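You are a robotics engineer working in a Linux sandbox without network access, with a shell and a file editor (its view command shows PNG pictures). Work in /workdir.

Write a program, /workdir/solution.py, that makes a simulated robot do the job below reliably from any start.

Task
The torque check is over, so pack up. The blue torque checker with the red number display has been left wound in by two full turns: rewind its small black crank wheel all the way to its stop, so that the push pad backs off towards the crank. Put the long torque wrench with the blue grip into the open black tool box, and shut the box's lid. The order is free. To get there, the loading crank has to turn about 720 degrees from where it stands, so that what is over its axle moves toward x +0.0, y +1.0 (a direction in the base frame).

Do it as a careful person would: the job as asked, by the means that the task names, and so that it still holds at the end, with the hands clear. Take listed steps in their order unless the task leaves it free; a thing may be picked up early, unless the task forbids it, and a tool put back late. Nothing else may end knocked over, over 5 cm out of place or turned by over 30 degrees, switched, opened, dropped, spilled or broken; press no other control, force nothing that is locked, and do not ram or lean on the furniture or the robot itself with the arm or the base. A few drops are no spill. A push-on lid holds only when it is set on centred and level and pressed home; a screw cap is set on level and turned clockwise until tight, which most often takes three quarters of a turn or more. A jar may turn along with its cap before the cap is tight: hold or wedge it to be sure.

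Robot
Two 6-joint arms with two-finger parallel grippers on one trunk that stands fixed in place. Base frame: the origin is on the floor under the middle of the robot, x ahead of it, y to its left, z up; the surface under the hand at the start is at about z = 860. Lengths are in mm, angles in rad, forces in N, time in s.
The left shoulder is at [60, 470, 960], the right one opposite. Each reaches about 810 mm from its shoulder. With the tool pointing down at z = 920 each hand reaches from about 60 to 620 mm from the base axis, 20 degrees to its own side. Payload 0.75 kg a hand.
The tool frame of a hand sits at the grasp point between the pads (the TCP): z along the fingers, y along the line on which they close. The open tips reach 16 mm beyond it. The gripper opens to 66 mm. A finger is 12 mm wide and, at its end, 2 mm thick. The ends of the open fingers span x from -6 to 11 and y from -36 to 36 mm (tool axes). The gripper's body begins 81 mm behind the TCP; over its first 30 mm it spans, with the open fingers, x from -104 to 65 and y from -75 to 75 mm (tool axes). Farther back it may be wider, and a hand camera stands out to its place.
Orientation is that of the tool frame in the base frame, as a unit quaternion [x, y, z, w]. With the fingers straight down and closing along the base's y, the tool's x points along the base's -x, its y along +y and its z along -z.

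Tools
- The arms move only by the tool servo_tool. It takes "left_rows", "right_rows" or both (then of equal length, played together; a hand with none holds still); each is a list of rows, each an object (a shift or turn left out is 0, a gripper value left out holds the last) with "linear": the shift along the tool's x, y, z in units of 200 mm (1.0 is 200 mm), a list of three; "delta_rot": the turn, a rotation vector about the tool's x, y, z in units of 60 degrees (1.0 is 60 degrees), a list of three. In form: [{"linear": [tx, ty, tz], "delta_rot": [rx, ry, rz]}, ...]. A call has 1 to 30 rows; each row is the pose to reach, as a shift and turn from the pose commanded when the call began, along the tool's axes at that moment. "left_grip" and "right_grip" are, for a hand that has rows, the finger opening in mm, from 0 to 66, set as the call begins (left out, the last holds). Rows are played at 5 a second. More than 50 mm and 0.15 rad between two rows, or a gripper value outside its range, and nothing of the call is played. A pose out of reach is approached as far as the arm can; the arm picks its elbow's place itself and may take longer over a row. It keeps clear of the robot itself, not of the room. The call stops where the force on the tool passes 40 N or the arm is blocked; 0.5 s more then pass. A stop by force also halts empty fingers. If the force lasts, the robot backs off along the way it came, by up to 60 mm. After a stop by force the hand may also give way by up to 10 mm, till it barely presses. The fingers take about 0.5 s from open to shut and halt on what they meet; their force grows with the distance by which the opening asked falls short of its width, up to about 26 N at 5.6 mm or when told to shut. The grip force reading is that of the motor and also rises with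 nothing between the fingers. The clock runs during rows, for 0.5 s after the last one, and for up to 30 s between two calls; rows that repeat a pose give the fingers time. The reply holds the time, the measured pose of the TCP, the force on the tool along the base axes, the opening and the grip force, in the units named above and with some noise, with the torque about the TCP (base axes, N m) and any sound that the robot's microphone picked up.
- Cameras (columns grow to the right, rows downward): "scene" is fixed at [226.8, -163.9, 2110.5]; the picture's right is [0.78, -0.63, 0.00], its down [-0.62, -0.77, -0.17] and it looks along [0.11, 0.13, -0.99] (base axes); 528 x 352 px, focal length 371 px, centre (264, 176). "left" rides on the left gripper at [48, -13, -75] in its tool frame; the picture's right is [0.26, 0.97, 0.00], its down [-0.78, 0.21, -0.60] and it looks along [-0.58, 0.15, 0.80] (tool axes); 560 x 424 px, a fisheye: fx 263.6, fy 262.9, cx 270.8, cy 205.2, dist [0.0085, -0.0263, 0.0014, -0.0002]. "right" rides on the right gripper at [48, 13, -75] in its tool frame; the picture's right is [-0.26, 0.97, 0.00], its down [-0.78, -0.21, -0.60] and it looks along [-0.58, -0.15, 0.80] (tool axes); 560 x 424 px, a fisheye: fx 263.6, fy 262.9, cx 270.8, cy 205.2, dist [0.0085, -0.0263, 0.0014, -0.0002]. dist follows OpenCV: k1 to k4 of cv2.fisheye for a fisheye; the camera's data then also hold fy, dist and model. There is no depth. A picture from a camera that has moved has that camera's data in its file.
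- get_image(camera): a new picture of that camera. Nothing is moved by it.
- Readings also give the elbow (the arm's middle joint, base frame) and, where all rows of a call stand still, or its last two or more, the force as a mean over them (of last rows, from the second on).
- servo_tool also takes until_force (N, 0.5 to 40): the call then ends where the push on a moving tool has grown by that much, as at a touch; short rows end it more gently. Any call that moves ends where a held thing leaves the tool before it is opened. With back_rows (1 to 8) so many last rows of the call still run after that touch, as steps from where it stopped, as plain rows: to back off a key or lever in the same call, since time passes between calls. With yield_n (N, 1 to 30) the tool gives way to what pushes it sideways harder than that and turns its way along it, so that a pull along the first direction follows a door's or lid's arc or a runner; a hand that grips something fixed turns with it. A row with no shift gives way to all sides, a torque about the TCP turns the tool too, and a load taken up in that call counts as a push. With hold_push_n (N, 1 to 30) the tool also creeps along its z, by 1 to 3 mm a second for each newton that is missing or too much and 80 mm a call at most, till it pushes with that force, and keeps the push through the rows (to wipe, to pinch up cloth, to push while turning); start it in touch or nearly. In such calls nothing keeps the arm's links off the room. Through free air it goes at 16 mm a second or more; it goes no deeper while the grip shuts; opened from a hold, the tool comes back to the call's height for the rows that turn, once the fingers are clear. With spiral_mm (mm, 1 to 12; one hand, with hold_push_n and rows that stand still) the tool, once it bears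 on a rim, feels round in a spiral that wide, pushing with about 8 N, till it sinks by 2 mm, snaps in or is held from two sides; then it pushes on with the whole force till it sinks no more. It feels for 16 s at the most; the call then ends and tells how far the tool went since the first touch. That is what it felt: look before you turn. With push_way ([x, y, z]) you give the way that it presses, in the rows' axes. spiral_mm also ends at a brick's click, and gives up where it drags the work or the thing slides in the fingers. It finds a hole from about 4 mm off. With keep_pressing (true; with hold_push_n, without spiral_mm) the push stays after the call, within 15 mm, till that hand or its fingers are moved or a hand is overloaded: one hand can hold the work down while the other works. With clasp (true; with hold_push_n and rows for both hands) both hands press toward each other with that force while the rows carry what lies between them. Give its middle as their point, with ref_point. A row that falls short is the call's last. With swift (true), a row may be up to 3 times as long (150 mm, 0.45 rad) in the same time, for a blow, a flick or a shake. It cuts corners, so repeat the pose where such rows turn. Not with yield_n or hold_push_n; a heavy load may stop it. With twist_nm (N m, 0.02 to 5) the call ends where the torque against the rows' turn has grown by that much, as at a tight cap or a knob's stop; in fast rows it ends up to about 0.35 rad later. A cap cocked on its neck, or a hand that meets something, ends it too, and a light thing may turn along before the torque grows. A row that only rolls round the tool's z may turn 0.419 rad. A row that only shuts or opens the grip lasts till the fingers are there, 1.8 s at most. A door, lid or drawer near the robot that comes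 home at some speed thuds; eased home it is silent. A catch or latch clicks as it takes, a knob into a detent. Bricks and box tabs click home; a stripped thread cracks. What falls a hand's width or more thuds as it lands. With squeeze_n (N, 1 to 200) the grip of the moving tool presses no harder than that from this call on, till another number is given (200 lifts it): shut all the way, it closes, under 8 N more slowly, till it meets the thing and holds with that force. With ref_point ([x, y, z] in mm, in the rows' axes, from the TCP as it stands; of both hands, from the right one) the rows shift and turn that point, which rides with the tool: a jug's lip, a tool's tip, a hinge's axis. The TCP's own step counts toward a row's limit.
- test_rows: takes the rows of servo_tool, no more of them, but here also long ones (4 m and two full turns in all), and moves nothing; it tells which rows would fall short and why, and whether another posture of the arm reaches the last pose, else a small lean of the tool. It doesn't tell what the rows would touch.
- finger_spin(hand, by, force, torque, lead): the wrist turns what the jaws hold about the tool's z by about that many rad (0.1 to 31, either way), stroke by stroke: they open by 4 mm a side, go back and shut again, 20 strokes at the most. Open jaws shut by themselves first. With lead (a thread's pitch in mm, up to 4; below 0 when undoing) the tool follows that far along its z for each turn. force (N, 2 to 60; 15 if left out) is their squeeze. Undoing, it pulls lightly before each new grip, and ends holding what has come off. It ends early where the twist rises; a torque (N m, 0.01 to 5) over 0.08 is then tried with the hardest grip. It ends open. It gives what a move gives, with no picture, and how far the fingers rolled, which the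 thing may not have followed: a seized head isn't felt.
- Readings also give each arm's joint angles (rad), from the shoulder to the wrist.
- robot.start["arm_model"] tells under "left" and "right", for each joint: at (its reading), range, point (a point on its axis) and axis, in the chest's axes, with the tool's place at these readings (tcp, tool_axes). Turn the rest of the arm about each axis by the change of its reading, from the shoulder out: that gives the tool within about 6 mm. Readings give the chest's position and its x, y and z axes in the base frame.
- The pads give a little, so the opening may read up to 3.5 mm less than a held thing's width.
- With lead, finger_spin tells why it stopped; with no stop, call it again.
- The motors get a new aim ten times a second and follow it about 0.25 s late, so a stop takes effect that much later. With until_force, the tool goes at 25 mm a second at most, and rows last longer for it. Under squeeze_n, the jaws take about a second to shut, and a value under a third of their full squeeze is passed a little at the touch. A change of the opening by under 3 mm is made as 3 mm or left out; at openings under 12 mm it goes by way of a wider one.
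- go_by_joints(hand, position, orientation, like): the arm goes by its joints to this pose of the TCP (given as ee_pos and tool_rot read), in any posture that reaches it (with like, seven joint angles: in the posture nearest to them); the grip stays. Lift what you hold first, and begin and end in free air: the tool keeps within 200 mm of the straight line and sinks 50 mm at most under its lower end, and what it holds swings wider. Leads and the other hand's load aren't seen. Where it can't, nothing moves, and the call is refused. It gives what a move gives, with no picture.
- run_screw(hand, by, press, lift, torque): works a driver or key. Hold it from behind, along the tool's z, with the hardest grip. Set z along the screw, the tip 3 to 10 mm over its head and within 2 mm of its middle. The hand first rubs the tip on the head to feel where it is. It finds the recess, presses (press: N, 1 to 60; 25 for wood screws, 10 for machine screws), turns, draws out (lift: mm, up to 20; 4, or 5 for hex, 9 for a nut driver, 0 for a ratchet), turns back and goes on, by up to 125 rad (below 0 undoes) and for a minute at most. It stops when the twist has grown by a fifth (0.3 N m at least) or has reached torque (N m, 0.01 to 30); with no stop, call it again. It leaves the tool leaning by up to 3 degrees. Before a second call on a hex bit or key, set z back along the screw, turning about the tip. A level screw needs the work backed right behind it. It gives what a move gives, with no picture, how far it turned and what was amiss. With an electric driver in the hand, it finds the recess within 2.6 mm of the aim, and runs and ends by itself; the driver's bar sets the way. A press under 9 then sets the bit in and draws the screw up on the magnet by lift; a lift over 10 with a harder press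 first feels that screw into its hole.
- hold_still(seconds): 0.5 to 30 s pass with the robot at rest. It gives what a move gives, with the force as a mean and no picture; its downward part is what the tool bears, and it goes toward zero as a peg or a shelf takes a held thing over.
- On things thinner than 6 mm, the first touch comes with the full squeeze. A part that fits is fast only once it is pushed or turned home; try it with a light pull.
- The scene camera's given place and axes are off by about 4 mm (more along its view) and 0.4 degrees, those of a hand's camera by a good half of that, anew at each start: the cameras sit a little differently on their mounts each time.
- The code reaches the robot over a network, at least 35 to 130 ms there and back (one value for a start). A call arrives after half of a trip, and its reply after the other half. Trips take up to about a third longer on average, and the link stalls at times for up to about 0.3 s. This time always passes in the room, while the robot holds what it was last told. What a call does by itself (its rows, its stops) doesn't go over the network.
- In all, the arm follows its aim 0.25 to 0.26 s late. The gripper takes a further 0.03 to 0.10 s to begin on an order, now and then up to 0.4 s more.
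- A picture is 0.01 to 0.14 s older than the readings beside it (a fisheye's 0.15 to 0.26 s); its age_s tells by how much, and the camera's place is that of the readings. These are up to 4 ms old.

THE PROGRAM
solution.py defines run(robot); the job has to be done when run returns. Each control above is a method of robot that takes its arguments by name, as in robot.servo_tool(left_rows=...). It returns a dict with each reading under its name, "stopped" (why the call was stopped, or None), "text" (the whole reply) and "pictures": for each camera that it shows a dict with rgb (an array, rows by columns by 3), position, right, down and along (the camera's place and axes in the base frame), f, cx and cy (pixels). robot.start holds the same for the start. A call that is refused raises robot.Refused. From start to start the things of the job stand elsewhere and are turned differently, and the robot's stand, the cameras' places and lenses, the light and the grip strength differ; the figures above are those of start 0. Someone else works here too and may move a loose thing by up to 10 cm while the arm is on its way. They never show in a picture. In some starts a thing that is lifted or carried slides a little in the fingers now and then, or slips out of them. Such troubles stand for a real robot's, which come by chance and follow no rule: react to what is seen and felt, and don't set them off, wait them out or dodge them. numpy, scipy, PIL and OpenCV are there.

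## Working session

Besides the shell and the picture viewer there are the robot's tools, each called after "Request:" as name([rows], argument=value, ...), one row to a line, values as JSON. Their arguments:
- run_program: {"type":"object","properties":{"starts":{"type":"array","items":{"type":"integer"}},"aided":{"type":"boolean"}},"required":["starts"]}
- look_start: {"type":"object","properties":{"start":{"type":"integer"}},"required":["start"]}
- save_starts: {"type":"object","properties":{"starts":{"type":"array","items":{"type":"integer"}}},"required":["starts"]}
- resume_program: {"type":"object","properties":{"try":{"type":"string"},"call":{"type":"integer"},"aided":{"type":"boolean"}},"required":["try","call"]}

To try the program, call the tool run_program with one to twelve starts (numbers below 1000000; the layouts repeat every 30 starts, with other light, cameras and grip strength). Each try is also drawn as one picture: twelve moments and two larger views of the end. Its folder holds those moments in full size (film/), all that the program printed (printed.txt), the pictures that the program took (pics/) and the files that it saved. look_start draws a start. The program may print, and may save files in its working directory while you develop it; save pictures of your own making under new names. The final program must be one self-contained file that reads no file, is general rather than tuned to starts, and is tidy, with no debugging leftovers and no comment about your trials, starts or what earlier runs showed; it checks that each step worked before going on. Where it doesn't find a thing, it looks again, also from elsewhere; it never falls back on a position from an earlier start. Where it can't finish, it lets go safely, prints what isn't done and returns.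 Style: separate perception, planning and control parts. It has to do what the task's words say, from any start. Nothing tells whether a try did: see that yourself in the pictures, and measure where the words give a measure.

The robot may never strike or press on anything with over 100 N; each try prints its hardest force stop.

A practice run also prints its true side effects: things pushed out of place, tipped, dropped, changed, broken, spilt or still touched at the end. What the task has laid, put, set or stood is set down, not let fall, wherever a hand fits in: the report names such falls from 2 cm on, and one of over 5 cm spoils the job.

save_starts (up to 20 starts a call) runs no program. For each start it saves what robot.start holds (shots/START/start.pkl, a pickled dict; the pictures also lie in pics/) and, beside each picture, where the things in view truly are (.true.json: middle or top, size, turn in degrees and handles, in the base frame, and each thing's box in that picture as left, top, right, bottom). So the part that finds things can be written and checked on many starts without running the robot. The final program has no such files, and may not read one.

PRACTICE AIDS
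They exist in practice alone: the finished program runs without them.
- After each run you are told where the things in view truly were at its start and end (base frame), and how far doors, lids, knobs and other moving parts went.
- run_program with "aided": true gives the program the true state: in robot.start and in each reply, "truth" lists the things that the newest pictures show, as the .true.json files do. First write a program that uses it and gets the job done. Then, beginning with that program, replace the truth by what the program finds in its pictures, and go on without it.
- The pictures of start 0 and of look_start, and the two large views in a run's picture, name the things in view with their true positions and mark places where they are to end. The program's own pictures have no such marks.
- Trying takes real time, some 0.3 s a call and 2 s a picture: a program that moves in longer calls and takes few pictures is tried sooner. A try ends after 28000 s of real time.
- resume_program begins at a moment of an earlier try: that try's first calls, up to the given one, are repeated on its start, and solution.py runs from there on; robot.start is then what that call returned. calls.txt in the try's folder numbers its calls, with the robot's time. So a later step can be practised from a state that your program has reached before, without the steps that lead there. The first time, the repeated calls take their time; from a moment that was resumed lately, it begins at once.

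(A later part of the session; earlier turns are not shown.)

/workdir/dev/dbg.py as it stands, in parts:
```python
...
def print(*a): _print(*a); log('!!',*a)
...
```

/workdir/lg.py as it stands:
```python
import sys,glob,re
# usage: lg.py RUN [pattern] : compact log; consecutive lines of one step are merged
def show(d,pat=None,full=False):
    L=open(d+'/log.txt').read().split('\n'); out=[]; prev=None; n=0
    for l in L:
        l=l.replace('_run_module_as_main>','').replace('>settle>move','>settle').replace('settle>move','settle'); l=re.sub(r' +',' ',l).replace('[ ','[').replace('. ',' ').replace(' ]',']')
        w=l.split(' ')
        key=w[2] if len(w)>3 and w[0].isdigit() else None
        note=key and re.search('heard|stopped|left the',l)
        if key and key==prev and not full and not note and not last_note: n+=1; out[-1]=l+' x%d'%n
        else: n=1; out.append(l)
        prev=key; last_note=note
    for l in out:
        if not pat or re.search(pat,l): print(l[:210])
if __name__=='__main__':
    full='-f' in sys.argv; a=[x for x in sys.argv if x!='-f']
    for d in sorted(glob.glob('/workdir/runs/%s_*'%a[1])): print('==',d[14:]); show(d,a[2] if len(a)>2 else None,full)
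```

Request:
run_program(starts=[248,249,255,251,241,250,257,305], aided=true)

```text
start 248: the program ran to its end; ended at 513 s after 251 calls; force stops 0; side effects: none; picture: runs/053_start248/film.png
truly, at the start (base frame, mm): loading crank middle [558.0, 420.0, 919.0], turned to 720.0 degrees (shut 0.0, open 1080.0); torque wrench middle [536.0, -183.0, 873.0], turned 173.0 degrees; tool box middle [424.0, 110.0, 921.0], turned -88.0 degrees; tool box lid middle [598.0, 115.0, 1077.0], turned to 105.0 degrees (shut 0.0, open 105.0); red rag middle [503.0, -701.0, 861.0], its own corners [[374.0, -638.0, 861.0], [436.0, -825.0, 862.0], [625.0, -763.0, 861.0], [563.0, -576.0, 861.0]], 100% lying open; tool battery middle [600.0, -301.0, 892.0], turned -90.0 degrees; torque checker push pad middle [674.0, 420.0, 919.0], slid to -0.0 (shut 0.0, open 26.0)
truly, at the end (base frame, mm): loading crank middle [558.0, 420.0, 919.0], turned to -0.0 degrees (shut 0.0, open 1080.0); tool box middle [424.0, 110.0, 922.0], turned -88.0 degrees; tool box lid middle [423.0, 110.0, 1027.0], turned to -0.0 degrees (shut 0.0, open 105.0); torque checker screw nut middle [618.0, 420.0, 919.0], slid to -0.0 (shut -1.0, open 37.0); torque checker push pad middle [650.0, 420.0, 919.0], slid to -0.0 (shut 0.0, open 26.0); red rag middle [503.0, -701.0, 861.0], its own corners [[374.0, -638.0, 861.0], [436.0, -825.0, 862.0], [625.0, -763.0, 861.0], [563.0, -576.0, 861.0]], 100% lying open; tool battery middle [600.0, -301.0, 892.0], turned -90.0 degrees
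truly, parts that move: loading crank turns from 0 (shut) to 1080 (open) degrees: 720 at the start, -0 to 720 on the way, -0 at the end; tool box lid turns from 0 (shut) to 105 (open) degrees: 105 at the start, -0 to 105 on the way, -0 at the end; torque checker push pad slides from 0 (shut) to 26 (open) mm: -0 at the start, -0 to -0 on the way, -0 at the end; thirty millimetre black bolt drawer slides from 0 (shut) to 126 (open) mm: 0 at the start, 0 to 0 on the way, 0 at the end; twelve millimetre black bolt drawer slides from 0 (shut) to 126 (open) mm: 0 at the start, 0 to 0 on the way, 0 at the end; twelve millimetre brass bolt drawer slides from 0 (shut) to 126 (open) mm: 0 at the start, 0 to 0 on the way, 0 at the end; thirty millimetre stainless bolt drawer slides from 0 (shut) to 126 (open) mm: 0 at the start, 0 to 0 on the way, 0 at the end; thirty-five millimetre black bolt drawer slides from 0 (shut) to 126 (open) mm: 0 at the start, 0 to 0 on the way, 0 at the end
All done.

start 249: the program ran to its end; ended at 514 s after 248 calls; force stops 0; side effects: none; picture: runs/053_start249/film.png
truly, at the start (base frame, mm): loading crank middle [458.0, 420.0, 919.0], turned to 720.0 degrees (shut 0.0, open 1080.0); torque wrench middle [441.0, -108.0, 873.0], turned 177.0 degrees; tool box middle [383.0, 160.0, 921.0], turned 82.0 degrees; tool box lid middle [210.0, 183.0, 1077.0], turned to 105.0 degrees (shut 0.0, open 105.0); torque checker push pad middle [574.0, 420.0, 919.0], slid to -0.0 (shut 0.0, open 26.0); red rag middle [403.0, -701.0, 861.0], its own corners [[274.0, -638.0, 861.0], [336.0, -825.0, 862.0], [525.0, -763.0, 861.0], [463.0, -576.0, 861.0]], 100% lying open; tool battery middle [500.0, -238.0, 892.0], turned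 -90.0 degrees
truly, at the end (base frame, mm): loading crank middle [458.0, 420.0, 919.0], turned to -0.0 degrees (shut 0.0, open 1080.0); tool box middle [383.0, 160.0, 922.0], turned 82.0 degrees; tool box lid middle [384.0, 160.0, 1027.0], turned to -0.0 degrees (shut 0.0, open 105.0); torque checker screw nut middle [519.0, 420.0, 919.0], slid to 0.0 (shut -1.0, open 37.0); torque checker push pad middle [550.0, 420.0, 919.0], slid to -0.0 (shut 0.0, open 26.0); red rag middle [403.0, -701.0, 861.0], its own corners [[274.0, -638.0, 861.0], [336.0, -825.0, 862.0], [525.0, -763.0, 861.0], [463.0, -576.0, 861.0]], 100% lying open; tool battery middle [500.0, -238.0, 892.0], turned -90.0 degrees
truly, parts that move: loading crank turns from 0 (shut) to 1080 (open) degrees: 720 at the start, -0 to 720 on the way, -0 at the end; tool box lid turns from 0 (shut) to 105 (open) degrees: 105 at the start, -0 to 105 on the way, -0 at the end; torque checker push pad slides from 0 (shut) to 26 (open) mm: -0 at the start, -0 to -0 on the way, -0 at the end; battery charger power switch turns from 0 (shut) to 90 (open) degrees: 0 at the start, 0 to 0 on the way, 0 at the end; twelve millimetre black bolt drawer slides from 0 (shut) to 126 (open) mm: 0 at the start, 0 to 0 on the way, 0 at the end; thirty millimetre black bolt drawer slides from 0 (shut) to 126 (open) mm: 0 at the start, 0 to 0 on the way, 0 at the end; thirty millimetre stainless bolt drawer slides from 0 (shut) to 126 (open) mm: 0 at the start, 0 to 0 on the way, 0 at the end; thirty-five millimetre stainless bolt drawer slides from 0 (shut) to 126 (open) mm: 0 at the start, 0 to 0 on the way, 0 at the end
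Trouble: the wrench is not where it was
All done.

start 255: the program ran to its end; ended at 548 s after 282 calls; force stops 0; side effects: none; picture: runs/053_start255/film.png
truly, at the start (base frame, mm): loading crank middle [508.0, 470.0, 919.0], turned to 720.0 degrees (shut 0.0, open 1080.0); torque wrench middle [515.0, -184.0, 873.0], turned -13.0 degrees; tool box middle [431.0, 106.0, 921.0], turned -98.0 degrees; tool box lid middle [604.0, 82.0, 1077.0], turned to 105.0 degrees (shut 0.0, open 105.0); red rag middle [453.0, -651.0, 861.0], its own corners [[324.0, -588.0, 861.0], [386.0, -775.0, 862.0], [575.0, -713.0, 861.0], [513.0, -526.0, 861.0]], 100% lying open; tool battery middle [550.0, -299.0, 892.0], turned -90.0 degrees; torque checker push pad middle [624.0, 470.0, 919.0], slid to -0.0 (shut 0.0, open 26.0)
truly, at the end (base frame, mm): loading crank middle [508.0, 470.0, 919.0], turned to -0.0 degrees (shut 0.0, open 1080.0); torque wrench middle [434.0, 103.0, 877.0], turned 82.0 degrees; tool box middle [431.0, 106.0, 922.0], turned -98.0 degrees; tool box lid middle [430.0, 106.0, 1027.0], turned to -0.0 degrees (shut 0.0, open 105.0); torque checker screw nut middle [568.0, 470.0, 919.0], slid to -0.0 (shut -1.0, open 37.0); torque checker push pad middle [600.0, 470.0, 919.0], slid to -0.0 (shut 0.0, open 26.0); red rag middle [453.0, -651.0, 861.0], its own corners [[324.0, -588.0, 861.0], [386.0, -775.0, 862.0], [575.0, -713.0, 861.0], [513.0, -526.0, 861.0]], 100% lying open; tool battery middle [550.0, -299.0, 892.0], turned -90.0 degrees
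truly, parts that move: loading crank turns from 0 (shut) to 1080 (open) degrees: 720 at the start, -0 to 720 on the way, -0 at the end; tool box lid turns from 0 (shut) to 105 (open) degrees: 105 at the start, -0 to 105 on the way, -0 at the end; torque checker push pad slides from 0 (shut) to 26 (open) mm: -0 at the start, -0 to -0 on the way, -0 at the end; thirty millimetre black bolt drawer slides from 0 (shut) to 126 (open) mm: 0 at the start, 0 to 0 on the way, 0 at the end; twelve millimetre black bolt drawer slides from 0 (shut) to 126 (open) mm: 0 at the start, 0 to 0 on the way, 0 at the end; twelve millimetre brass bolt drawer slides from 0 (shut) to 126 (open) mm: 0 at the start, 0 to 0 on the way, 0 at the end; thirty millimetre stainless bolt drawer slides from 0 (shut) to 126 (open) mm: 0 at the start, 0 to 0 on the way, 0 at the end; thirty-five millimetre black bolt drawer slides from 0 (shut) to 126 (open) mm: 0 at the start, 0 to 0 on the way, 0 at the end
Trouble: the wrench is not where it was
All done.

start 251: the program ran to its end; ended at 437 s after 230 calls; force stops 0; side effects: none; picture: runs/053_start251/film.png
truly, at the start (base frame, mm): loading crank middle [458.0, 420.0, 919.0], turned to 720.0 degrees (shut 0.0, open 1080.0); torque wrench middle [399.0, -293.0, 873.0], turned 100.0 degrees; tool box middle [319.0, 112.0, 921.0], turned 89.0 degrees; tool box lid middle [144.0, 114.0, 1077.0], turned to 105.0 degrees (shut 0.0, open 105.0); torque checker push pad middle [574.0, 420.0, 919.0], slid to -0.0 (shut 0.0, open 26.0); tool battery middle [500.0, -308.0, 892.0], turned -90.0 degrees; red rag middle [403.0, -701.0, 861.0], its own corners [[274.0, -638.0, 861.0], [336.0, -825.0, 862.0], [525.0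, -763.0, 861.0], [463.0, -576.0, 861.0]], 100% lying open
truly, at the end (base frame, mm): loading crank middle [458.0, 420.0, 919.0], turned to -0.0 degrees (shut 0.0, open 1080.0); tool box middle [319.0, 112.0, 922.0], turned 89.0 degrees; tool box lid middle [320.0, 112.0, 1027.0], turned to -0.0 degrees (shut 0.0, open 105.0); torque checker screw nut middle [518.0, 420.0, 919.0], slid to -0.0 (shut -1.0, open 37.0); torque checker push pad middle [550.0, 420.0, 919.0], slid to -0.0 (shut 0.0, open 26.0); tool battery middle [500.0, -308.0, 892.0], turned -90.0 degrees; red rag middle [403.0, -701.0, 861.0], its own corners [[274.0, -638.0, 861.0], [336.0, -825.0, 862.0], [525.0, -763.0, 861.0], [463.0, -576.0, 861.0]], 100% lying open
truly, parts that move: loading crank turns from 0 (shut) to 1080 (open) degrees: 720 at the start, -0 to 720 on the way, -0 at the end; tool box lid turns from 0 (shut) to 105 (open) degrees: 105 at the start, -0 to 105 on the way, -0 at the end; torque checker push pad slides from 0 (shut) to 26 (open) mm: -0 at the start, -0 to -0 on the way, -0 at the end; battery charger power switch turns from 0 (shut) to 90 (open) degrees: 0 at the start, 0 to 0 on the way, 0 at the end; thirty millimetre black bolt drawer slides from 0 (shut) to 126 (open) mm: 0 at the start, 0 to 0 on the way, 0 at the end; twelve millimetre black bolt drawer slides from 0 (shut) to 126 (open) mm: 0 at the start, 0 to 0 on the way, 0 at the end; twelve millimetre brass bolt drawer slides from 0 (shut) to 126 (open) mm: 0 at the start, 0 to 0 on the way, 0 at the end; thirty millimetre stainless bolt drawer slides from 0 (shut) to 126 (open) mm: 0 at the start, 0 to 0 on the way, 0 at the end
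All done.

start 241: the program ran to its end; ended at 439 s after 230 calls; force stops 0; side effects: none; picture: runs/053_start241/film.png
truly, at the start (base frame, mm): loading crank middle [508.0, 420.0, 919.0], turned to 720.0 degrees (shut 0.0, open 1080.0); torque wrench middle [424.0, -356.0, 873.0], turned 167.0 degrees; tool box middle [421.0, -66.0, 921.0], turned -74.0 degrees; tool box lid middle [589.0, -18.0, 1077.0], turned to 105.0 degrees (shut 0.0, open 105.0); tool battery middle [550.0, -466.0, 892.0], turned -90.0 degrees; torque checker push pad middle [624.0, 420.0, 919.0], slid to -0.0 (shut 0.0, open 26.0); red rag middle [453.0, -701.0, 861.0], its own corners [[324.0, -638.0, 861.0], [386.0, -825.0, 862.0], [575.0, -763.0, 861.0], [513.0, -576.0, 861.0]], 100% lying open
truly, at the end (base frame, mm): loading crank middle [508.0, 420.0, 919.0], turned to 0.0 degrees (shut 0.0, open 1080.0); torque wrench middle [457.0, -71.0, 877.0], turned 107.0 degrees; tool box middle [421.0, -66.0, 922.0], turned -74.0 degrees; tool box lid middle [420.0, -66.0, 1027.0], turned to -0.0 degrees (shut 0.0, open 105.0); torque checker screw nut middle [569.0, 420.0, 919.0], slid to 0.0 (shut -1.0, open 37.0); tool battery middle [550.0, -466.0, 892.0], turned -90.0 degrees; torque checker push pad middle [600.0, 420.0, 919.0], slid to -0.0 (shut 0.0, open 26.0); red rag middle [453.0, -701.0, 861.0], its own corners [[324.0, -638.0, 861.0], [386.0, -825.0, 862.0], [575.0, -763.0, 861.0], [513.0, -576.0, 861.0]], 100% lying open
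truly, parts that move: loading crank turns from 0 (shut) to 1080 (open) degrees: 720 at the start, -0 to 720 on the way, 0 at the end; tool box lid turns from 0 (shut) to 105 (open) degrees: 105 at the start, -0 to 105 on the way, -0 at the end; torque checker push pad slides from 0 (shut) to 26 (open) mm: -0 at the start, -0 to -0 on the way, -0 at the end; thirty millimetre black bolt drawer slides from 0 (shut) to 126 (open) mm: 0 at the start, 0 to 0 on the way, 0 at the end; twelve millimetre black bolt drawer slides from 0 (shut) to 126 (open) mm: 0 at the start, 0 to 0 on the way, 0 at the end; twelve millimetre brass bolt drawer slides from 0 (shut) to 126 (open) mm: 0 at the start, 0 to 0 on the way, 0 at the end; sixteen millimetre brass bolt drawer slides from 0 (shut) to 126 (open) mm: 0 at the start, 0 to 0 on the way, 0 at the end; thirty-five millimetre black bolt drawer slides from 0 (shut) to 126 (open) mm: 0 at the start, 0 to 0 on the way, 0 at the end
All done.

start 250: the program ran to its end; ended at 630 s after 296 calls; force stops 6, the hardest at 40 N; side effects: none; picture: runs/053_start250/film.png
truly, at the start (base frame, mm): loading crank middle [558.0, 370.0, 919.0], turned to 720.0 degrees (shut 0.0, open 1080.0); torque wrench middle [546.0, -415.0, 873.0], turned -175.0 degrees; tool box middle [470.0, -84.0, 921.0], turned 79.0 degrees; tool box lid middle [299.0, -50.0, 1077.0], turned to 105.0 degrees (shut 0.0, open 105.0); tool battery middle [600.0, -493.0, 892.0], turned -90.0 degrees
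truly, at the end (base frame, mm): loading crank middle [558.0, 370.0, 919.0], turned to 0.0 degrees (shut 0.0, open 1080.0); tool box middle [470.0, -84.0, 922.0], turned 79.0 degrees; tool box lid middle [471.0, -84.0, 1027.0], turned to -0.0 degrees (shut 0.0, open 105.0); tool battery middle [600.0, -493.0, 892.0], turned -90.0 degrees; torque checker screw nut middle [619.0, 370.0, 919.0], slid to 0.0 (shut -1.0, open 37.0); torque checker push pad middle [650.0, 370.0, 919.0], slid to -0.0 (shut 0.0, open 26.0)
truly, parts that move: loading crank turns from 0 (shut) to 1080 (open) degrees: 720 at the start, -0 to 720 on the way, 0 at the end; tool box lid turns from 0 (shut) to 105 (open) degrees: 105 at the start, -0 to 105 on the way, -0 at the end; thirty millimetre black bolt drawer slides from 0 (shut) to 126 (open) mm: 0 at the start, 0 to 0 on the way, 0 at the end; twelve millimetre black bolt drawer slides from 0 (shut) to 126 (open) mm: 0 at the start, 0 to 0 on the way, 0 at the end; thirty-five millimetre black bolt drawer slides from 0 (shut) to 126 (open) mm: 0 at the start, 0 to 0 on the way, 0 at the end; twelve millimetre brass bolt drawer slides from 0 (shut) to 126 (open) mm: 0 at the start, 0 to 0 on the way, 0 at the end; sixteen millimetre black bolt drawer slides from 0 (shut) to 126 (open) mm: 0 at the start, 0 to 0 on the way, 0 at the end; sixteen millimetre brass bolt drawer slides from 0 (shut) to 126 (open) mm: 0 at the start, 0 to 0 on the way, 0 at the end
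Trouble: the wrench is not where it was
Trouble: the crank did not follow the hand
All done.

start 257: the program ran to its end; ended at 435 s after 230 calls; force stops 0; side effects: none; picture: runs/053_start257/film.png
truly, at the start (base frame, mm): loading crank middle [508.0, 420.0, 919.0], turned to 720.0 degrees (shut 0.0, open 1080.0); torque wrench middle [410.0, -280.0, 873.0], turned -76.0 degrees; tool box middle [388.0, 107.0, 921.0], turned 85.0 degrees; tool box lid middle [214.0, 122.0, 1077.0], turned to 105.0 degrees (shut 0.0, open 105.0); tool battery middle [501.0, -400.0, 892.0], turned -90.0 degrees; torque checker push pad middle [624.0, 420.0, 919.0], slid to -0.0 (shut 0.0, open 26.0); red rag middle [453.0, -701.0, 861.0], its own corners [[324.0, -638.0, 861.0], [386.0, -825.0, 862.0], [575.0, -763.0, 861.0], [513.0, -576.0, 861.0]], 100% lying open
truly, at the end (base frame, mm): loading crank middle [508.0, 420.0, 919.0], turned to -0.0 degrees (shut 0.0, open 1080.0); tool box middle [388.0, 107.0, 922.0], turned 85.0 degrees; tool box lid middle [389.0, 107.0, 1027.0], turned to -0.0 degrees (shut 0.0, open 105.0); tool battery middle [501.0, -400.0, 892.0], turned -90.0 degrees; torque checker screw nut middle [568.0, 420.0, 919.0], slid to -0.0 (shut -1.0, open 37.0); torque checker push pad middle [600.0, 420.0, 919.0], slid to -0.0 (shut 0.0, open 26.0); red rag middle [453.0, -701.0, 861.0], its own corners [[324.0, -638.0, 861.0], [386.0, -825.0, 862.0], [575.0, -763.0, 861.0], [513.0, -576.0, 861.0]], 100% lying open
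truly, parts that move: loading crank turns from 0 (shut) to 1080 (open) degrees: 720 at the start, -0 to 720 on the way, -0 at the end; tool box lid turns from 0 (shut) to 105 (open) degrees: 105 at the start, -0 to 105 on the way, -0 at the end; torque checker push pad slides from 0 (shut) to 26 (open) mm: -0 at the start, -0 to -0 on the way, -0 at the end; battery charger power switch turns from 0 (shut) to 90 (open) degrees: 0 at the start, 0 to 0 on the way, 0 at the end; thirty millimetre black bolt drawer slides from 0 (shut) to 126 (open) mm: 0 at the start, 0 to 0 on the way, 0 at the end; twelve millimetre brass bolt drawer slides from 0 (shut) to 126 (open) mm: 0 at the start, 0 to 0 on the way, 0 at the end; sixteen millimetre brass bolt drawer slides from 0 (shut) to 126 (open) mm: 0 at the start, 0 to 0 on the way, 0 at the end; torque checker screw nut slides from -1 (shut) to 37 (open) mm: 9.4 at the start, -0 to 9.4 on the way, -0 at the end
All done.

start 305: the program ran to its end; ended at 559 s after 284 calls; force stops 1, the hardest at 40 N; side effects: none; picture: runs/053_start305/film.png
truly, at the start (base frame, mm): loading crank middle [558.0, 420.0, 919.0], turned to 720.0 degrees (shut 0.0, open 1080.0); torque wrench middle [514.0, -233.0, 873.0], turned -168.0 degrees; tool box middle [464.0, 134.0, 921.0], turned -103.0 degrees; tool box lid middle [634.0, 94.0, 1077.0], turned to 105.0 degrees (shut 0.0, open 105.0); tool battery middle [600.0, -341.0, 892.0], turned -90.0 degrees; red rag middle [503.0, -701.0, 861.0], its own corners [[374.0, -638.0, 861.0], [436.0, -825.0, 862.0], [625.0, -763.0, 861.0], [563.0, -576.0, 861.0]], 100% lying open; torque checker push pad middle [674.0, 420.0, 919.0], slid to -0.0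 (shut 0.0, open 26.0)
truly, at the end (base frame, mm): loading crank middle [558.0, 420.0, 919.0], turned to 0.0 degrees (shut 0.0, open 1080.0); tool box middle [464.0, 134.0, 922.0], turned -103.0 degrees; tool box lid middle [463.0, 134.0, 1027.0], turned to -0.0 degrees (shut 0.0, open 105.0); torque checker screw nut middle [619.0, 420.0, 919.0], slid to 0.0 (shut -1.0, open 37.0); tool battery middle [600.0, -341.0, 892.0], turned -90.0 degrees; red rag middle [503.0, -701.0, 861.0], its own corners [[374.0, -638.0, 861.0], [436.0, -825.0, 862.0], [625.0, -763.0, 861.0], [563.0, -576.0, 861.0]], 100% lying open; torque checker push pad middle [650.0, 420.0, 919.0], slid to -0.0 (shut 0.0, open 26.0)
truly, parts that move: loading crank turns from 0 (shut) to 1080 (open) degrees: 720 at the start, -0 to 720 on the way, 0 at the end; tool box lid turns from 0 (shut) to 105 (open) degrees: 105 at the start, -0 to 105 on the way, -0 at the end; torque checker push pad slides from 0 (shut) to 26 (open) mm: -0 at the start, -0 to -0 on the way, -0 at the end; thirty millimetre black bolt drawer slides from 0 (shut) to 126 (open) mm: 0 at the start, 0 to 0 on the way, 0 at the end; twelve millimetre black bolt drawer slides from 0 (shut) to 126 (open) mm: 0 at the start, 0 to 0 on the way, 0 at the end; twelve millimetre brass bolt drawer slides from 0 (shut) to 126 (open) mm: 0 at the start, 0 to 0 on the way, 0 at the end; thirty millimetre stainless bolt drawer slides from 0 (shut) to 126 (open) mm: 0 at the start, 0 to 0 on the way, 0 at the end; battery charger power switch turns from 0 (shut) to 90 (open) degrees: 0 at the start, 0 to 0 on the way, 0 at the end
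Trouble: the right arm was stopped: stopped in row 12 (right hand): the held thing left the tool; the commanded pose is now the measured one
All done.
```

```bash
cd /workdir && python lg.py 053 "!!|route|plan_lift|stopped|plan_slid" | cut -c1-200
```

```text
== 053_start241
 # plan_lifting [-19.2 16.1 110]
!! All done.
== 053_start248
 # plan_sliding 6 ('right', array([40 , 2.5, 4]), array([0 , -0.2, -1]), array([16.9, -41.7, 0]))
 # plan_lifting [-19.2 -16.1 110]
!! All done.
== 053_start249
 # plan_sliding 8 ('right', array([90 , 4.9, 3.8]), array([0 , -0.3, -1]), array([-2.8, -90 , 0]))
!! Trouble: the wrench is not where it was
 # plan_lifting [19.2 16.1 110]
!! All done.
== 053_start250
 # plan_lifting [0 0 110.]
!! Trouble: the wrench is not where it was
 # plan_lifting [0 0 110.]
247 l stroke>drive 3 [557.8 378 949.3] o12.5 F [7 -1 0] e1.03 C130.9 peg[-36.2 32.2 47] stopped in row 3 (left hand): the force on the tool passed its limit at 40 N (the readings
279 l stroke>drive 3 [557.6 369.9 952.9] o12.8 F [-7 1 -4] e1.04 C166.0 peg[-32.2 32.5 63.9] stopped in row 2 (left hand): the force on the tool passed its limit at 40 N (the readings
309 l stroke>drive 3 [557.9 360.2 952.5] o12.5 F [-4 1 -3] e1.02 C191.0 peg[-26.8 32.4 65.6] stopped in row 3 (left hand): the force on the tool passed its limit at 40 N (the readings
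371 l stroke>drive 4 [557.4 373 949.5] o12.5 F [-4 2 -3] e1.04 C299.7 peg[25.2 30.2 27.9] stopped in row 4 (left hand): the force on the tool passed its limit at 40 N (the readings
!! Trouble: the crank did not follow the hand
499 l stroke>drive 3 [558.1 360.7 949.8] o12.5 F [-3 1 -1] e1.02 C562.1 peg[-19 32 63.7] stopped in row 3 (left hand): the force on the tool passed its limit at 40 N (the readings
529 l stroke>drive 3 [557.7 368.2 952.1] o12.5 F [2 -1 -2] e1.03 C600.1 peg[7.8 31.4 60.1] stopped in row 1 (left hand): the force on the tool passed its limit at 40 N (the readings
!! All done.
== 053_start251
 # plan_lifting [0 0 110.]
!! All done.
== 053_start255
 # plan_sliding 8 ('right', array([-40 , -4.9, 3.8]), array([0 , 0.3, -1]), array([-85.5, -28.2, 0]))
 # plan_lifting [-19.2 16.1 110]
!! Trouble: the wrench is not where it was
 # plan_lifting [-19.2 16.1 110]
 # route t0.3 gaps 6 6 58
!! All done.
== 053_start257
 # plan_lifting [-19.2 -16.1 110]
!! All done.
== 053_start305
 # plan_sliding -6 ('right', array([90., 0., 4.]), array([0., 0., -1.]), array([-22 , 87.3, 0]))
 # plan_lifting [0 0 110.]
76 r lift 12 [509.8 -227.7 990.2] o0.0 F [-2 -3 -1] e1.65 W[503, -189, 873] -164/180 p0 B[464, 134] -103 L105.0 stopped in row 12 (right hand): the held thing left the tool; the commanded pose is now 
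!! Trouble: the right arm was stopped: stopped in row 12 (right hand): the held thing left the tool; the commanded pose is now the measured one
 # plan_sliding -7 ('right', array([90., 0., 4.]), array([0., 0., -1.]), array([-13.1, 43.1, 0]))
 # plan_lifting [0 0 110.]
187 r lay_in_box 56 [460.3 111.6 897.5] o15.6 F [-3 -4 -2] e0.53 W[466, 117, 900] -103/171 p1 B[464, 134] -103 L105.0 stopped in row 26 (right hand): the force on the tool passed its limit at 40 N (th
 # route t0.1 gaps -9 -9 183
 # route t0.1 gaps 8 8 43
 # route t0.1 gaps 9 9 43
!! All done.
```

```bash
cd /workdir && python - <<'E'
import lg,io,contextlib
def get(d,full=False):
    b=io.StringIO()
    with contextlib.redirect_stdout(b): lg.show('runs/'+d,None,full)
    return b.getvalue().split('\n')
L=get('053_start250',True); i=[k for k,l in enumerate(L) if 'plan_cranking' in l][0]
print('\n'.join(l[:150] for l in L[i:] if any(k in l for k in('drive','#','!!','stroke>grip'))))
L=get('053_start255'); i=[k for k,l in enumerate(L) if 'plan_lifting' in l][-1]
print('\n'.join(l[:150] for l in L[i-6:] if any(k in l for k in('lift','#','reach_out','lay_in')))[:2600])
E
```

```text
 # plan_cranking 26 left [20 90.]
 # sight_crank [568.1 366.4 908.6] a2 true [570.0, 370.0, 915.0] w177 q0.57 [568.09 366.41 908.61 -0 0.1 0.01 -0.05]
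209 l stroke>grip 4 [526.8 405.4 1032.5] o0.0 F [-13 0 -3] e1.19 C0.0 peg[15.6 -5 88.3]
215 l stroke>drive 3 [520.4 351.1 948.5] o0.0 F [17 -6 -1] e1.40 C0.1 peg[-17.2 -7.9 -6.7]
216 l stroke>drive 3 [519.3 361.9 949.4] o0.0 F [18 -5 6] e1.42 C14.4 peg[-16.2 -8.4 -4.2]
218 l stroke>drive 3 [521.4 376.1 942.5] o0.0 F [4 -1 11] e1.44 C40.8 peg[-16.4 -6.3 -3.3]
219 l stroke>drive 3 [521.1 383.9 927.5] o0.0 F [5 -2 10] e1.46 C68.6 peg[-17.7 -7.1 -6]
220 l stroke>drive 3 [521.1 384.8 921.3] o0.0 F [4 0 9] e1.46 C78.2 peg[-17.8 -7.1 -6.1]
 # sight_crank [565.7 367.5 911.1] a82 true [570.0, 370.0, 915.0] w181 q0.57 [565.75 367.54 911.11 -0 0.1 0.01 -0.07]
232 l stroke>grip 4 [524.2 404.9 1032.3] o35.6 F [-17 0 -6] e1.19 C78.5 peg[15.2 36.7 103]
243 l stroke>grip 4 [558.1 345.8 940.6] o12.8 F [3 0 2] e1.03 C78.4 peg[-60.9 31.3 -2.8]
244 l stroke>drive 4 [558 354.9 946.5] o12.8 F [17 -6 -10] e1.03 C95.1 peg[-58.7 31.8 14.4]
245 l stroke>drive 3 [557.6 364.6 949.4] o12.8 F [13 -6 -12] e1.02 C110.2 peg[-51.8 31.6 29.8]
247 l stroke>drive 3 [557.8 378 949.3] o12.5 F [7 -1 0] e1.03 C130.9 peg[-36.2 32.2 47] stopped in row 3 (left hand): the force on the tool passed its
249 l stroke>grip 4 [557.7 377.5 949.6] o35.6 F [12 -1 -1] e1.03 C130.9 peg[-36.9 32 47]
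 # sight_crank [564.9 367.2 910.8] a132 true [570.0, 370.0, 915.0] w180 q0.59 [564.85 367.22 910.8 -0 0.1 0.01 -0.07]
264 l stroke>grip 4 [521.3 408 1036.3] o35.6 F [5 0 -3] e1.22 C130.9 peg[20.9 37.8 138.3]
276 l stroke>grip 4 [557.9 346.5 946.1] o12.5 F [-15 2 0] e1.03 C131.1 peg[-64.6 32.4 33.3]
277 l stroke>drive 3 [557.7 354.9 950.5] o13.0 F [7 -5 -12] e1.02 C144.6 peg[-55.1 31.8 47.8]
278 l stroke>drive 3 [557.6 367.1 953] o12.8 F [38 -7 -1] e1.03 C162.1 peg[-37.2 32.1 61.3]
279 l stroke>drive 3 [557.6 369.9 952.9] o12.8 F [-7 1 -4] e1.04 C166.0 peg[-32.2 32.5 63.9] stopped in row 2 (left hand): the force on the tool passe
281 l stroke>grip 4 [557.7 369.8 952.7] o35.6 F [9 1 1] e1.04 C166.0 peg[-32.1 32.7 63.7]
 # sight_crank [564.7 367.6 911.1] a166 true [570.0, 370.0, 915.0] w180 q0.59 [564.71 367.64 911.14 -0 0.1 0.01 -0.06]
297 l stroke>grip 4 [522.6 406 1034.9] o35.6 F [16 -1 3] e1.20 C166.0 peg[22.5 25.7 152.7]
307 l stroke>grip 4 [557.7 345 943.5] o12.8 F [10 -1 2] e1.04 C166.2 peg[-52.3 32.3 46.5]
308 l stroke>drive 3 [557.7 356.6 951.6] o12.8 F [6 -4 -13] e1.02 C185.8 peg[-33.1 31.8 63.7]
309 l stroke>drive 3 [557.9 360.2 952.5] o12.5 F [-4 1 -3] e1.02 C191.0 peg[-26.8 32.4 65.6] stopped in row 3 (left hand): the force on the tool passe
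312 l stroke>grip 4 [558.2 360.3 952.5] o35.4 F [8 0 2] e1.03 C191.0 peg[-26.5 33 65.6]
 # sight_crank [564.7 367.4 910.5] a-170 true [570.0, 370.0, 915.0] w180 q0.58 [564.66 367.37 910.45 -0 0.1 0.01 -0.06]
326 l stroke>grip 4 [522.8 407.9 1033.8] o35.4 F [14 0 1] e1.20 C191.0 peg[24.1 9.4 157.2]
336 l stroke>grip 4 [557.5 348.6 942.3] o12.8 F [8 -1 1] e1.05 C191.0 peg[-34.5 31.8 51.9]
338 l stroke>drive 3 [557.9 356.3 948.1] o12.8 F [5 -4 -13] e1.02 C204.4 peg[-21.3 31.8 61.1]
339 l stroke>drive 3 [557.6 365 950.2] o12.8 F [36 -8 -2] e1.03 C218.1 peg[-5.4 31.3 64.9]
340 l stroke>drive 3 [557.7 376.8 949.6] o12.8 F [35 -8 -2] e1.03 C236.1 peg[15.2 30.9 63.4]
341 l stroke>drive 3 [557.4 386.9 945.9] o12.8 F [25 -7 5] e1.05 C251.9 peg[32.8 30.2 56.4]
342 l stroke>drive 3 [557.4 396.9 937.7] o12.8 F [10 -5 11] e1.07 C271.9 peg[51.1 29.7 41.7]
343 l stroke>drive 3 [557.1 404 924] o13.0 F [9 -2 13] e1.10 C295.0 peg[64.5 29 17.1]
346 l stroke>grip 4 [557.5 404.2 923.6] o35.6 F [14 -1 2] e1.10 C295.5 peg[65.1 29 16.7]
 # sight_crank [564.6 366.4 911.5] a-62 true [570.0, 370.0, 915.0] w181 q0.57 [564.64 366.43 911.53 -0 0.1 0 -0.07]
359 l stroke>grip 4 [522.9 406.2 1032.8] o35.6 F [10 2 0] e1.20 C295.5 peg[16.3 -29.9 118.6]
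370 l stroke>grip 4 [557.8 370.3 950.2] o12.8 F [0 0 -1] e1.03 C295.5 peg[23.6 31 29.7]
371 l stroke>drive 4 [557.4 373 949.5] o12.5 F [-4 2 -3] e1.04 C299.7 peg[25.2 30.2 27.9] stopped in row 4 (left hand): the force on the tool passed i
374 l stroke>grip 4 [557.7 373 949.6] o35.6 F [2 0 0] e1.04 C299.7 peg[25.2 30.6 27.8]
 # sight_crank [564.8 367.5 911.2] a-56 true [570.0, 370.0, 915.0] w181 q0.57 [564.81 367.53 911.17 -0 0.1 0.01 -0.07]
!! Trouble: the crank did not follow the hand
 # plan_cranking 26 left [20 90.]
 # sight_crank [567.7 366.6 909.1] a-58 true [570.0, 370.0, 915.0] w177 q0.57 [567.69 366.62 909.07 -0 0.09 0.01 -0.05]
400 l stroke>grip 4 [525.8 404.2 1036.5] o35.6 F [-16 0 -4] e1.18 C299.7 peg[20.6 -25.1 118.3]
411 l stroke>grip 4 [558.2 372.6 949.4] o12.8 F [-6 1 0] e1.02 C299.6 peg[24.8 31.3 27.4]
412 l stroke>drive 3 [557.8 374.1 949.2] o12.5 F [14 -7 7] e1.02 C301.9 peg[26.7 30.3 27.3]
413 l stroke>drive 3 [557.7 386 944.7] o12.8 F [15 -6 10] e1.04 C321.5 peg[35.3 29.9 15.9]
414 l stroke>drive 3 [557.4 396.1 936.5] o12.8 F [8 -4 12] e1.07 C342.1 peg[39.4 29.6 2.1]
416 l stroke>drive 3 [557.2 402.6 921.6] o13.0 F [6 -2 13] e1.10 C368.7 peg[36.4 29.3 -17.3]
418 l stroke>grip 4 [557 403.2 919.6] o35.9 F [10 -1 0] e1.11 C370.2 peg[36.2 29.3 -18.4]
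 # sight_crank [565.3 366.7 910.7] a10 true [570.0, 370.0, 915.0] w181 q0.56 [565.29 366.69 910.72 -0 0.1 0 -0.06]
430 l stroke>grip 4 [522.6 405.7 1032.6] o0.0 F [14 0 1] e1.20 C370.2 peg[11.3 -0 88.1]
437 l stroke>drive 3 [516.3 358.2 949.1] o0.0 F [10 -4 3] e1.42 C370.2 peg[-16.8 -11.6 -4.1]
438 l stroke>drive 3 [516.8 367.7 946.8] o0.0 F [7 -3 9] e1.44 C385.7 peg[-16.1 -11.2 -4.4]
439 l stroke>drive 3 [517.6 380.3 939.9] o0.0 F [2 0 11] e1.45 C409.0 peg[-15.4 -9.9 -1.9]
440 l stroke>drive 3 [517.8 385.5 925.9] o0.0 F [4 0 11] e1.48 C432.5 peg[-16.3 -10.2 -4.4]
 # sight_crank [565.8 367.7 910.8] a76 true [570.0, 370.0, 915.0] w181 q0.56 [565.78 367.65 910.79 -0 0.1 0.01 -0.06]
453 l stroke>grip 4 [523.9 405.5 1035] o35.6 F [-15 0 -5] e1.19 C433.2 peg[15.1 35.8 103]
463 l stroke>grip 4 [558.2 347.8 943.2] o12.5 F [14 0 9] e1.02 C433.2 peg[-58.6 31.9 -2.6]
465 l stroke>drive 4 [557.7 354.4 947.4] o12.8 F [28 -9 -6] e1.02 C444.8 peg[-57.2 31.6 9.6]
466 l stroke>drive 3 [557.6 364.2 950.4] o12.8 F [35 -9 -4] e1.03 C460.3 peg[-51.3 31.7 24.4]
467 l stroke>drive 3 [557.4 378.3 949.8] o12.8 F [36 -7 -1] e1.04 C481.2 peg[-38.5 31.4 41.4]
468 l stroke>drive 3 [557.4 389.1 945.4] o12.8 F [24 -6 5] e1.06 C498.7 peg[-23.1 31.8 50.8]
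469 l stroke>drive 3 [557.1 398.5 936.4] o12.8 F [13 -5 11] e1.08 C517.8 peg[-4 31.1 54.9]
470 l stroke>drive 3 [557.1 404.6 923.6] o13.0 F [9 -2 12] e1.11 C539.1 peg[16.5 31 52]
473 l stroke>grip 4 [557.2 404.4 923.6] o35.9 F [-11 -1 -3] e1.11 C539.6 peg[17.4 31 52.3]
 # sight_crank [564.6 367.1 910.7] a-180 true [570.0, 370.0, 915.0] w182 q0.57 [564.57 367.1 910.75 -0 0.1 0.01 -0.07]
486 l stroke>grip 4 [521.7 406.1 1032.3] o35.9 F [12 0 -1] e1.21 C539.6 peg[21.8 17.5 154.1]
496 l stroke>grip 4 [557.3 347.1 942.4] o13.0 F [-1 0 0] e1.06 C539.7 peg[-43.3 31.6 49.6]
498 l stroke>drive 4 [557.6 355 948.1] o12.8 F [11 -5 -8] e1.02 C553.0 peg[-29.4 31 60.5]
499 l stroke>drive 3 [558.1 360.7 949.8] o12.5 F [-3 1 -1] e1.02 C562.1 peg[-19 32 63.7] stopped in row 3 (left hand): the force on the tool passed it
501 l stroke>grip 4 [557.6 360.4 950.6] o35.6 F [-15 1 -4] e1.02 C562.1 peg[-19.4 31.4 64.5]
 # sight_crank [564.5 367.2 911.1] a-156 true [570.0, 370.0, 915.0] w178 q0.58 [564.48 367.2 911.06 -0 0.1 0.01 -0.07]
516 l stroke>grip 4 [522.6 406.9 1033.4] o35.6 F [8 0 -2] e1.20 C562.1 peg[23.3 4.6 156.7]
526 l stroke>grip 4 [557.6 344 942.9] o12.8 F [-3 -1 0] e1.04 C562.2 peg[-33 31.7 50.9]
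528 l stroke>drive 4 [557.6 354.3 949] o12.8 F [13 -6 -12] e1.03 C579.3 peg[-15.2 31.4 59]
529 l stroke>drive 3 [557.5 367.6 952.2] o12.8 F [39 -8 -2] e1.03 C599.2 peg[6.8 31.3 60.9]
529 l stroke>drive 3 [557.7 368.2 952.1] o12.5 F [2 -1 -2] e1.03 C600.1 peg[7.8 31.4 60.1] stopped in row 1 (left hand): the force on the tool passed 
532 l stroke>grip 4 [557.8 370.8 952.4] o35.4 F [-7 0 -4] e1.03 C600.1 peg[10.4 31.3 61.4]
 # sight_crank [564.9 367.5 911.3] a-120 true [570.0, 370.0, 915.0] w181 q0.58 [564.87 367.46 911.33 -0 0.1 0.01 -0.07]
546 l stroke>grip 4 [523.3 409 1034.3] o35.4 F [8 0 -2] e1.19 C600.1 peg[22.7 -18.5 150]
557 l stroke>grip 4 [557.6 347.9 943.1] o13.0 F [-7 1 0] e1.04 C600.1 peg[-8.3 31.4 44.4]
558 l stroke>drive 4 [557.8 357.1 950.4] o12.5 F [11 -6 -9] e1.01 C615.7 peg[5.3 30.9 48.8]
560 l stroke>drive 3 [557.9 367.6 952.4] o12.8 F [32 -9 -2] e1.02 C630.8 peg[18 31 46.2]
561 l stroke>drive 3 [557.4 379.4 951.1] o12.8 F [32 -8 0] e1.03 C647.6 peg[31.5 30.1 38.1]
562 l stroke>drive 3 [557.4 391 945.8] o12.8 F [21 -5 6] e1.05 C666.3 peg[43.1 29.7 26.2]
563 l stroke>drive 3 [557.2 400.7 935.9] o13.0 F [12 -4 11] e1.08 C686.4 peg[50.1 29.1 9.6]
564 l stroke>drive 3 [557.1 405.8 924.5] o13.0 F [9 -2 11] e1.10 C704.7 peg[51 29.1 -8]
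567 l stroke>grip 4 [557.2 406.1 923.9] o35.9 F [-1 -1 -1] e1.10 C705.8 peg[51.7 28.8 -8.4]
 # sight_crank [564.9 366.4 911.4] a-12 true [570.0, 370.0, 915.0] w181 q0.58 [564.85 366.43 911.37 -0 0.1 0.01 -0.07]
580 l stroke>grip 4 [523.6 407.3 1033.6] o0.0 F [16 -1 2] e1.19 C705.8 peg[12.8 -15 94.5]
587 l stroke>drive 3 [515.3 343.3 948.1] o0.0 F [-1 -1 -8] e1.41 C705.9 peg[-16.3 -12.7 -5]
588 l stroke>drive 3 [516.6 354.9 953.4] o0.0 F [18 -6 -1] e1.42 C718.2 peg[-14.5 -10.4 0.1]
589 l stroke>drive 3 [516 356.4 953.1] o0.0 F [3 -12 6] e1.43 C720.0 peg[-14.1 -10.8 -0.2]
590 l stroke>drive 3 [515.9 356.6 952.7] o0.0 F [10 -16 19] e1.43 C720.0 peg[-13.8 -11 -0.7]
591 l stroke>drive 3 [515.8 356.6 952.6] o0.0 F [6 -17 19] e1.43 C720.0 peg[-13.7 -11.1 -0.9]
 # sight_crank [565.6 368.2 910.9] a0 true [570.0, 370.0, 915.0] w180 q0.59 [565.6 368.25 910.9 -0 0.1 0.01 -0.07]
604 l stroke>grip 4 [524.8 408.9 1035.1] o0.0 F [-6 0 -1] e1.19 C720.0 peg[14.1 -7.5 92.2]
611 l stroke>drive 3 [516.8 353.9 951.1] o0.0 F [17 -4 -1] e1.42 C720.0 peg[-15.5 -10.8 -2.7]
612 l stroke>drive 3 [516.2 354.7 951.7] o0.0 F [14 -11 1] e1.42 C720.0 peg[-15 -11.1 -2.1]
614 l stroke>drive 3 [515.9 354.8 951.5] o0.0 F [16 -17 13] e1.43 C720.0 peg[-14.9 -11.3 -2.4]
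615 l stroke>drive 3 [515.4 354.9 951.5] o0.0 F [11 -20 15] e1.43 C720.0 peg[-14.8 -11.8 -2.5]
 # sight_crank [565.9 367.7 910.7] a0 true [570.0, 370.0, 915.0] w178 q0.59 [565.92 367.71 910.67 -0 0.1 0.01 -0.06]
!! All done.
 # find_box [438.4 110.9 860] -97.8 lid 105 w127 q0.55 w87 q0.19 w87 q0.32 
 # find_checker [529.9 474.6 915] -0.5 w214 q0.60 
 # find_wrench [437.7 -209.2 873] -9.7 w82 q0.52 w75 q0.17 
 # plan_pick 7 right z[0.64 0 -0.77] x[-0.8 0 -0.6]
 # plan_lifting [-19.2 16.1 110]
 # find_box [438.4 110.8 860] -97.7 lid 105 w127 q0.55 w87 q0.18 w87 q0.30 
 # find_wrench None w70 q0.31 w75 q0.16 
 # find_box [438.3 111 860] -97.8 lid 105 w127 q0.55 w87 q0.18 w87 q0.31 
 # find_wrench [438 -208.4 873] -10.1 w38 q0.49 w75 q0.16 
 # sight_lying_wrench [433.7 -232.3 873] -14.8 w61 q0.44 [14.26 -24.74 0 -0.17 0.23]
156 r lift 12 [425.8 -208.4 986] o15.6 F [2 2 -14] e1.61 W[413, -190, 985] -13/1 p1 B[431, 106] -98 L105.0
 # held_wrench_droop 0
 # route t0.3 gaps 6 6 58
166 r reach_out>travel>travel 43 [433.9 102.5 1110.2] o15.6 F [-16 -17 -7] e0.73 W[428, 105, 1105] 82/30 p29 B[431, 106] -98 L105.0
 # find_box [438.7 110.7 860] -97.7 lid 105 w124 q0.53 w56 q0.14 w77 q0.30 
 # held_wrench_offset [2.3 1.6 0] w50 q0.74 [2.34 1.57 0 -0.02 0]
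180 r lay_in_box 52 [438.3 100 900.7] o15.6 F [-21 -25 -6] e0.58 W[432, 102, 899] 82/6 p1 B[431, 106] -98 L105.0
188 r lay_in_box>set_down>touch_down 1 [440 100.7 879] o15.6 F [4 3 9] e0.64 W[433, 103, 878] 82/5 p1 B[431, 106] -98 L105.0 x9
190 r lay_in_box>set_down>grip 4 [439.4 101.6 881.2] o30.4 F [-4 -6 -1] e0.63 W[434, 103, 877] 82/0 p0 B[431, 106] -98 L105.0
201 r lay_in_box>back_out 50 [433.1 106.2 1106.7] o30.4 F [-15 -18 -5] e0.71 W[434, 103, 877] 82/0 p0 B[431, 106] -98 L105.0
 # find_box [438.4 111 860] -97.7 lid 105 w127 q0.55 w87 q0.17 w87 q0.32 
 # find_checker [530.1 474.6 915] -0.5 w214 q0.60 
 # find_wrench [441.1 105.1 877] 82.0 w0 q0.00 w82 q0.73 
 # find_box [438.3 111 860] -97.7 lid 105 w127 q0.55 w87 q0.21 w87 q0.32 
 # find_checker [530.1 474.6 915] -0.5 w214 q0.60 
 # plan_tipping -1 right [[680.0, -98.0, 1094.0], [482.0, -71.0, 1157.0]] z[0.5 0.9 -0]
 # find_box [438.4 110.9 860] -97.8 lid 105 w127 q0.55 w87 q0.19 w87 q0.29 
 # find_box [439.9 110.2 860] -97.4 lid 2 w87 q0.33 w82 q0.42 w82 q0.42 
 # find_box [439.9 111 860] -97.9 lid 2 w111 q0.25 w87 q0.45 w87 q0.45 
 # find_checker [530.6 475.6 915] -0.3 w228 q0.60 
 # plan_pressing 26 left [[376.0, 185.0, 1090.0], [376.0, 185.0, 1052.0]] z[0 0 -1.]
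 # find_box [439.5 110 860] -97.6 lid 2 w71 q0.32 w70 q0.41 w70 q0.42 
 # find_box [436.5 108.8 860] -97.8 lid 2 w89 q0.35 w87 q0.47 w87 q0.47 
 # find_checker [530.4 475.1 915] -0.3 w229 q0.60 
 # plan_cranking 26 left [20 90.]
 # sight_crank [525.1 466.4 918.9] a0 true [520.0, 470.0, 915.0] w180 q0.54 [525.09 466.3
```

```bash
cd /workdir && python lg.py 053_start305x >/dev/null; python - <<'E'
import lg,io,contextlib
def get(d,full=False):
    b=io.StringIO()
    with contextlib.redirect_stdout(b): lg.show('runs/'+d,None,full)
    return b.getvalue().split('\n')
L=get('053_start305'); i=[k for k,l in enumerate(L) if 'reach_out' in l][0]
print('\n'.join(l[:170] for l in L[i:i+45]))
E
```

```text
171 r reach_out>travel>travel 63 [466.5 110.5 1106.3] o15.6 F [-21 -22 -10] e0.71 W[477, 111, 1116] -105/148 p30 B[464, 134] -103 L105.0
 # find_box [463 138.2 860] -103.0 lid 105 w113 q0.56 w65 q0.14 w77 q0.24 
 # held_wrench_offset [1.3 8.3 0] w42 q0.82 [1.32 8.33 0 -0.04 0]
187 r lay_in_box 56 [460.3 111.6 897.5] o15.6 F [-3 -4 -2] e0.53 W[466, 117, 900] -103/171 p1 B[464, 134] -103 L105.0 stopped in row 26 (right hand): the force on the too
188 r lay_in_box 3 [458 113.8 896.7] o15.6 F [18 24 -6] e0.54 W[464, 119, 900] -104/173 p1 B[464, 134] -103 L105.0
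197 r lay_in_box>set_down>touch_down 1 [461 117.3 875.5] o15.6 F [7 7 9] e0.59 W[468, 122, 878] -105/172 p1 B[464, 134] -103 L105.0 x11
199 r set_down>touch_down>relax 3 [459.9 118.4 875.5] o15.6 F [10 14 -4] e0.59 W[468, 123, 878] -105/173 p1 B[464, 134] -103 L105.0
200 r lay_in_box>set_down>grip 4 [462.2 117.6 876.8] o30.4 F [5 5 -4] e0.59 W[471, 122, 877] -104/180 p0 B[464, 134] -103 L105.0
212 r lay_in_box>back_out 53 [465.8 108.5 1112.8] o30.4 F [-20 -21 -7] e0.72 W[471, 122, 877] -104/180 p0 B[464, 134] -103 L105.0
224 r withdraw>travel>travel 52 [296.1 -474.3 1156.4] o30.4 F [12 1 10] e1.42 W[471, 122, 877] -104/180 p0 B[464, 134] -103 L105.0
 # find_box [461.6 138.7 860] -103.0 lid 106 w124 q0.61 w87 q0.27 w87 q0.27 
 # find_checker [568.1 424.8 915] 0.3 w225 q0.60 
 # find_wrench [469.1 126.8 877] -103.8 w13 q0.42 w82 q0.79 
 # find_box [461.6 138.7 860] -103.0 lid 106 w124 q0.61 w87 q0.28 w87 q0.28 
 # find_checker [568 425 915.] 0.2 w225 q0.60 
 # plan_tipping 4 right [[672.0, -89.0, 1092.0], [499.0, -49.0, 1161.0]] z[0.5 0.8 0.3]
235 r tip>reach_for>grip 4 [293.2 -476.1 1155.6] o0.0 F [6 1 0] e1.42 W[471, 122, 877] -104/180 p0 B[464, 134] -103 L105.0
248 r reach_for>travel>travel 60 [674 -94.7 1096.5] o0.0 F [-17 -9 1] e0.76 W[471, 122, 877] -104/180 p0 B[464, 134] -103 L105.0
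 # find_box [461.7 138.6 860] -103.0 lid 106 w124 q0.62 w87 q0.28 w87 q0.28 
260 r tip 37 [505.1 -60 1163.5] o0.0 F [16 6 -3] e1.47 W[471, 122, 877] -104/180 p0 B[464, 134] -103 L66.2
 # find_box [463.1 138.3 860] -103.0 lid 66 w78 q0.74 w87 q0.32 w87 q0.32 
 # route t0.1 gaps -9 -9 183
268 r withdraw>travel>travel 28 [294.6 -474.3 1155.8] o0.0 F [11 0 9] e1.42 W[471, 122, 877] -104/180 p0 B[464, 134] -103 L-0.0 heard: click
270 r travel>settle 1 [298.8 -471.2 1156.6] o0.0 F [-10 -1 -13] e1.41 W[471, 122, 877] -104/180 p0 B[464, 134] -103 L-0.0 x2
 # find_box [461.6 138.6 860] -102.9 lid 2 w98 q0.25 w87 q0.55 w87 q0.55 
 # find_checker [568 425.1 915] 0.3 w241 q0.62 
 # plan_cranking 25 left [30 90.]
276 l sight>grip 4 [300.7 470.1 1158.1] o66.1 F [-1 0 0] e1.39 W[471, 122, 877] -104/180 p0 B[464, 134] -103 L-0.0
280 l sight>travel>travel 13 [524.5 469.6 1025.7] o66.1 F [-17 -4 -5] e1.19 C0.0 peg[12.7 -5.4 89.5]
 # sight_crank [571.2 413.8 910.1] a0 true [570.0, 420.0, 915.0] w179 q0.59 [571.25 413.85 910.1 0.01 0.06 0.04 -0.09]
286 l stroke>grip 4 [526.7 470.7 1026] o0.0 F [-13 -3 -2] e1.19 C0.0 peg[15.5 -6.2 89.8]
289 l stroke>travel>travel 13 [510.7 421.2 1008.7] o0.0 F [19 3 3] e1.34 C0.0 peg[-27.8 -7.8 53.6]
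291 l stroke>settle 7 [522 387.7 949.3] o0.0 F [3 0 6] e1.43 C0.0 peg[-27.7 -8 -15.4]
297 l stroke>drive 3 [523.9 433.5 920.1] o0.0 F [4 1 8] e1.46 C87.7 peg[-20.6 -4.5 -6.6] x5
298 l stroke>relax 1 [524 433.5 919.7] o0.0 F [0 0 -1] e1.46 C88.2 peg[-20.4 -4.4 -7]
300 l stroke>move 6 [512.6 468 977.9] o0.0 F [-1 -1 -9] e1.38 C88.2 peg[-19.7 -3.4 61.7]
302 l sight>grip 4 [512.2 468.9 980.3] o66.1 F [-2 -1 -8] e1.38 C88.2 peg[-20.1 -3.2 64.3]
305 l sight>travel>travel 13 [524.8 470 1025.1] o66.1 F [-18 -3 -6] e1.20 C88.2 peg[15.4 41.2 101]
 # sight_crank [570 413.6 910.8] a92 true [570.0, 420.0, 915.0] w175 q0.58 [570.05 413.57 910.85 0.01 0.07 0.04 -0.1]
310 l stroke>grip 4 [526.1 469.6 1025.7] o36.1 F [-14 -3 -4] e1.19 C88.2 peg[17.1 41.6 101.1]
315 l stroke>travel>travel 20 [559.9 434.8 1005.9] o36.1 F [-24 -2 -8] e0.87 C88.2 peg[-62.1 32.8 68.1]
318 l stroke>settle 13 [559.4 398.9 944.8] o36.1 F [4 0 6] e1.05 C88.2 peg[-63 32.3 -3.3]
320 l stroke>grip 4 [557.2 397.5 942.1] o12.9 F [-8 1 4] e1.05 C86.9 peg[-62.2 30.6 -6.6]
327 l stroke>drive 3 [556.7 454.8 915.6] o13.3 F [0 2 13] e1.07 C206.3 peg[28.4 29.1 53] x6
328 l stroke>relax 1 [556.6 454.6 915.3] o12.9 F [-3 -2 -1] e1.07 C206.7 peg[28.7 28.7 52.6]
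```

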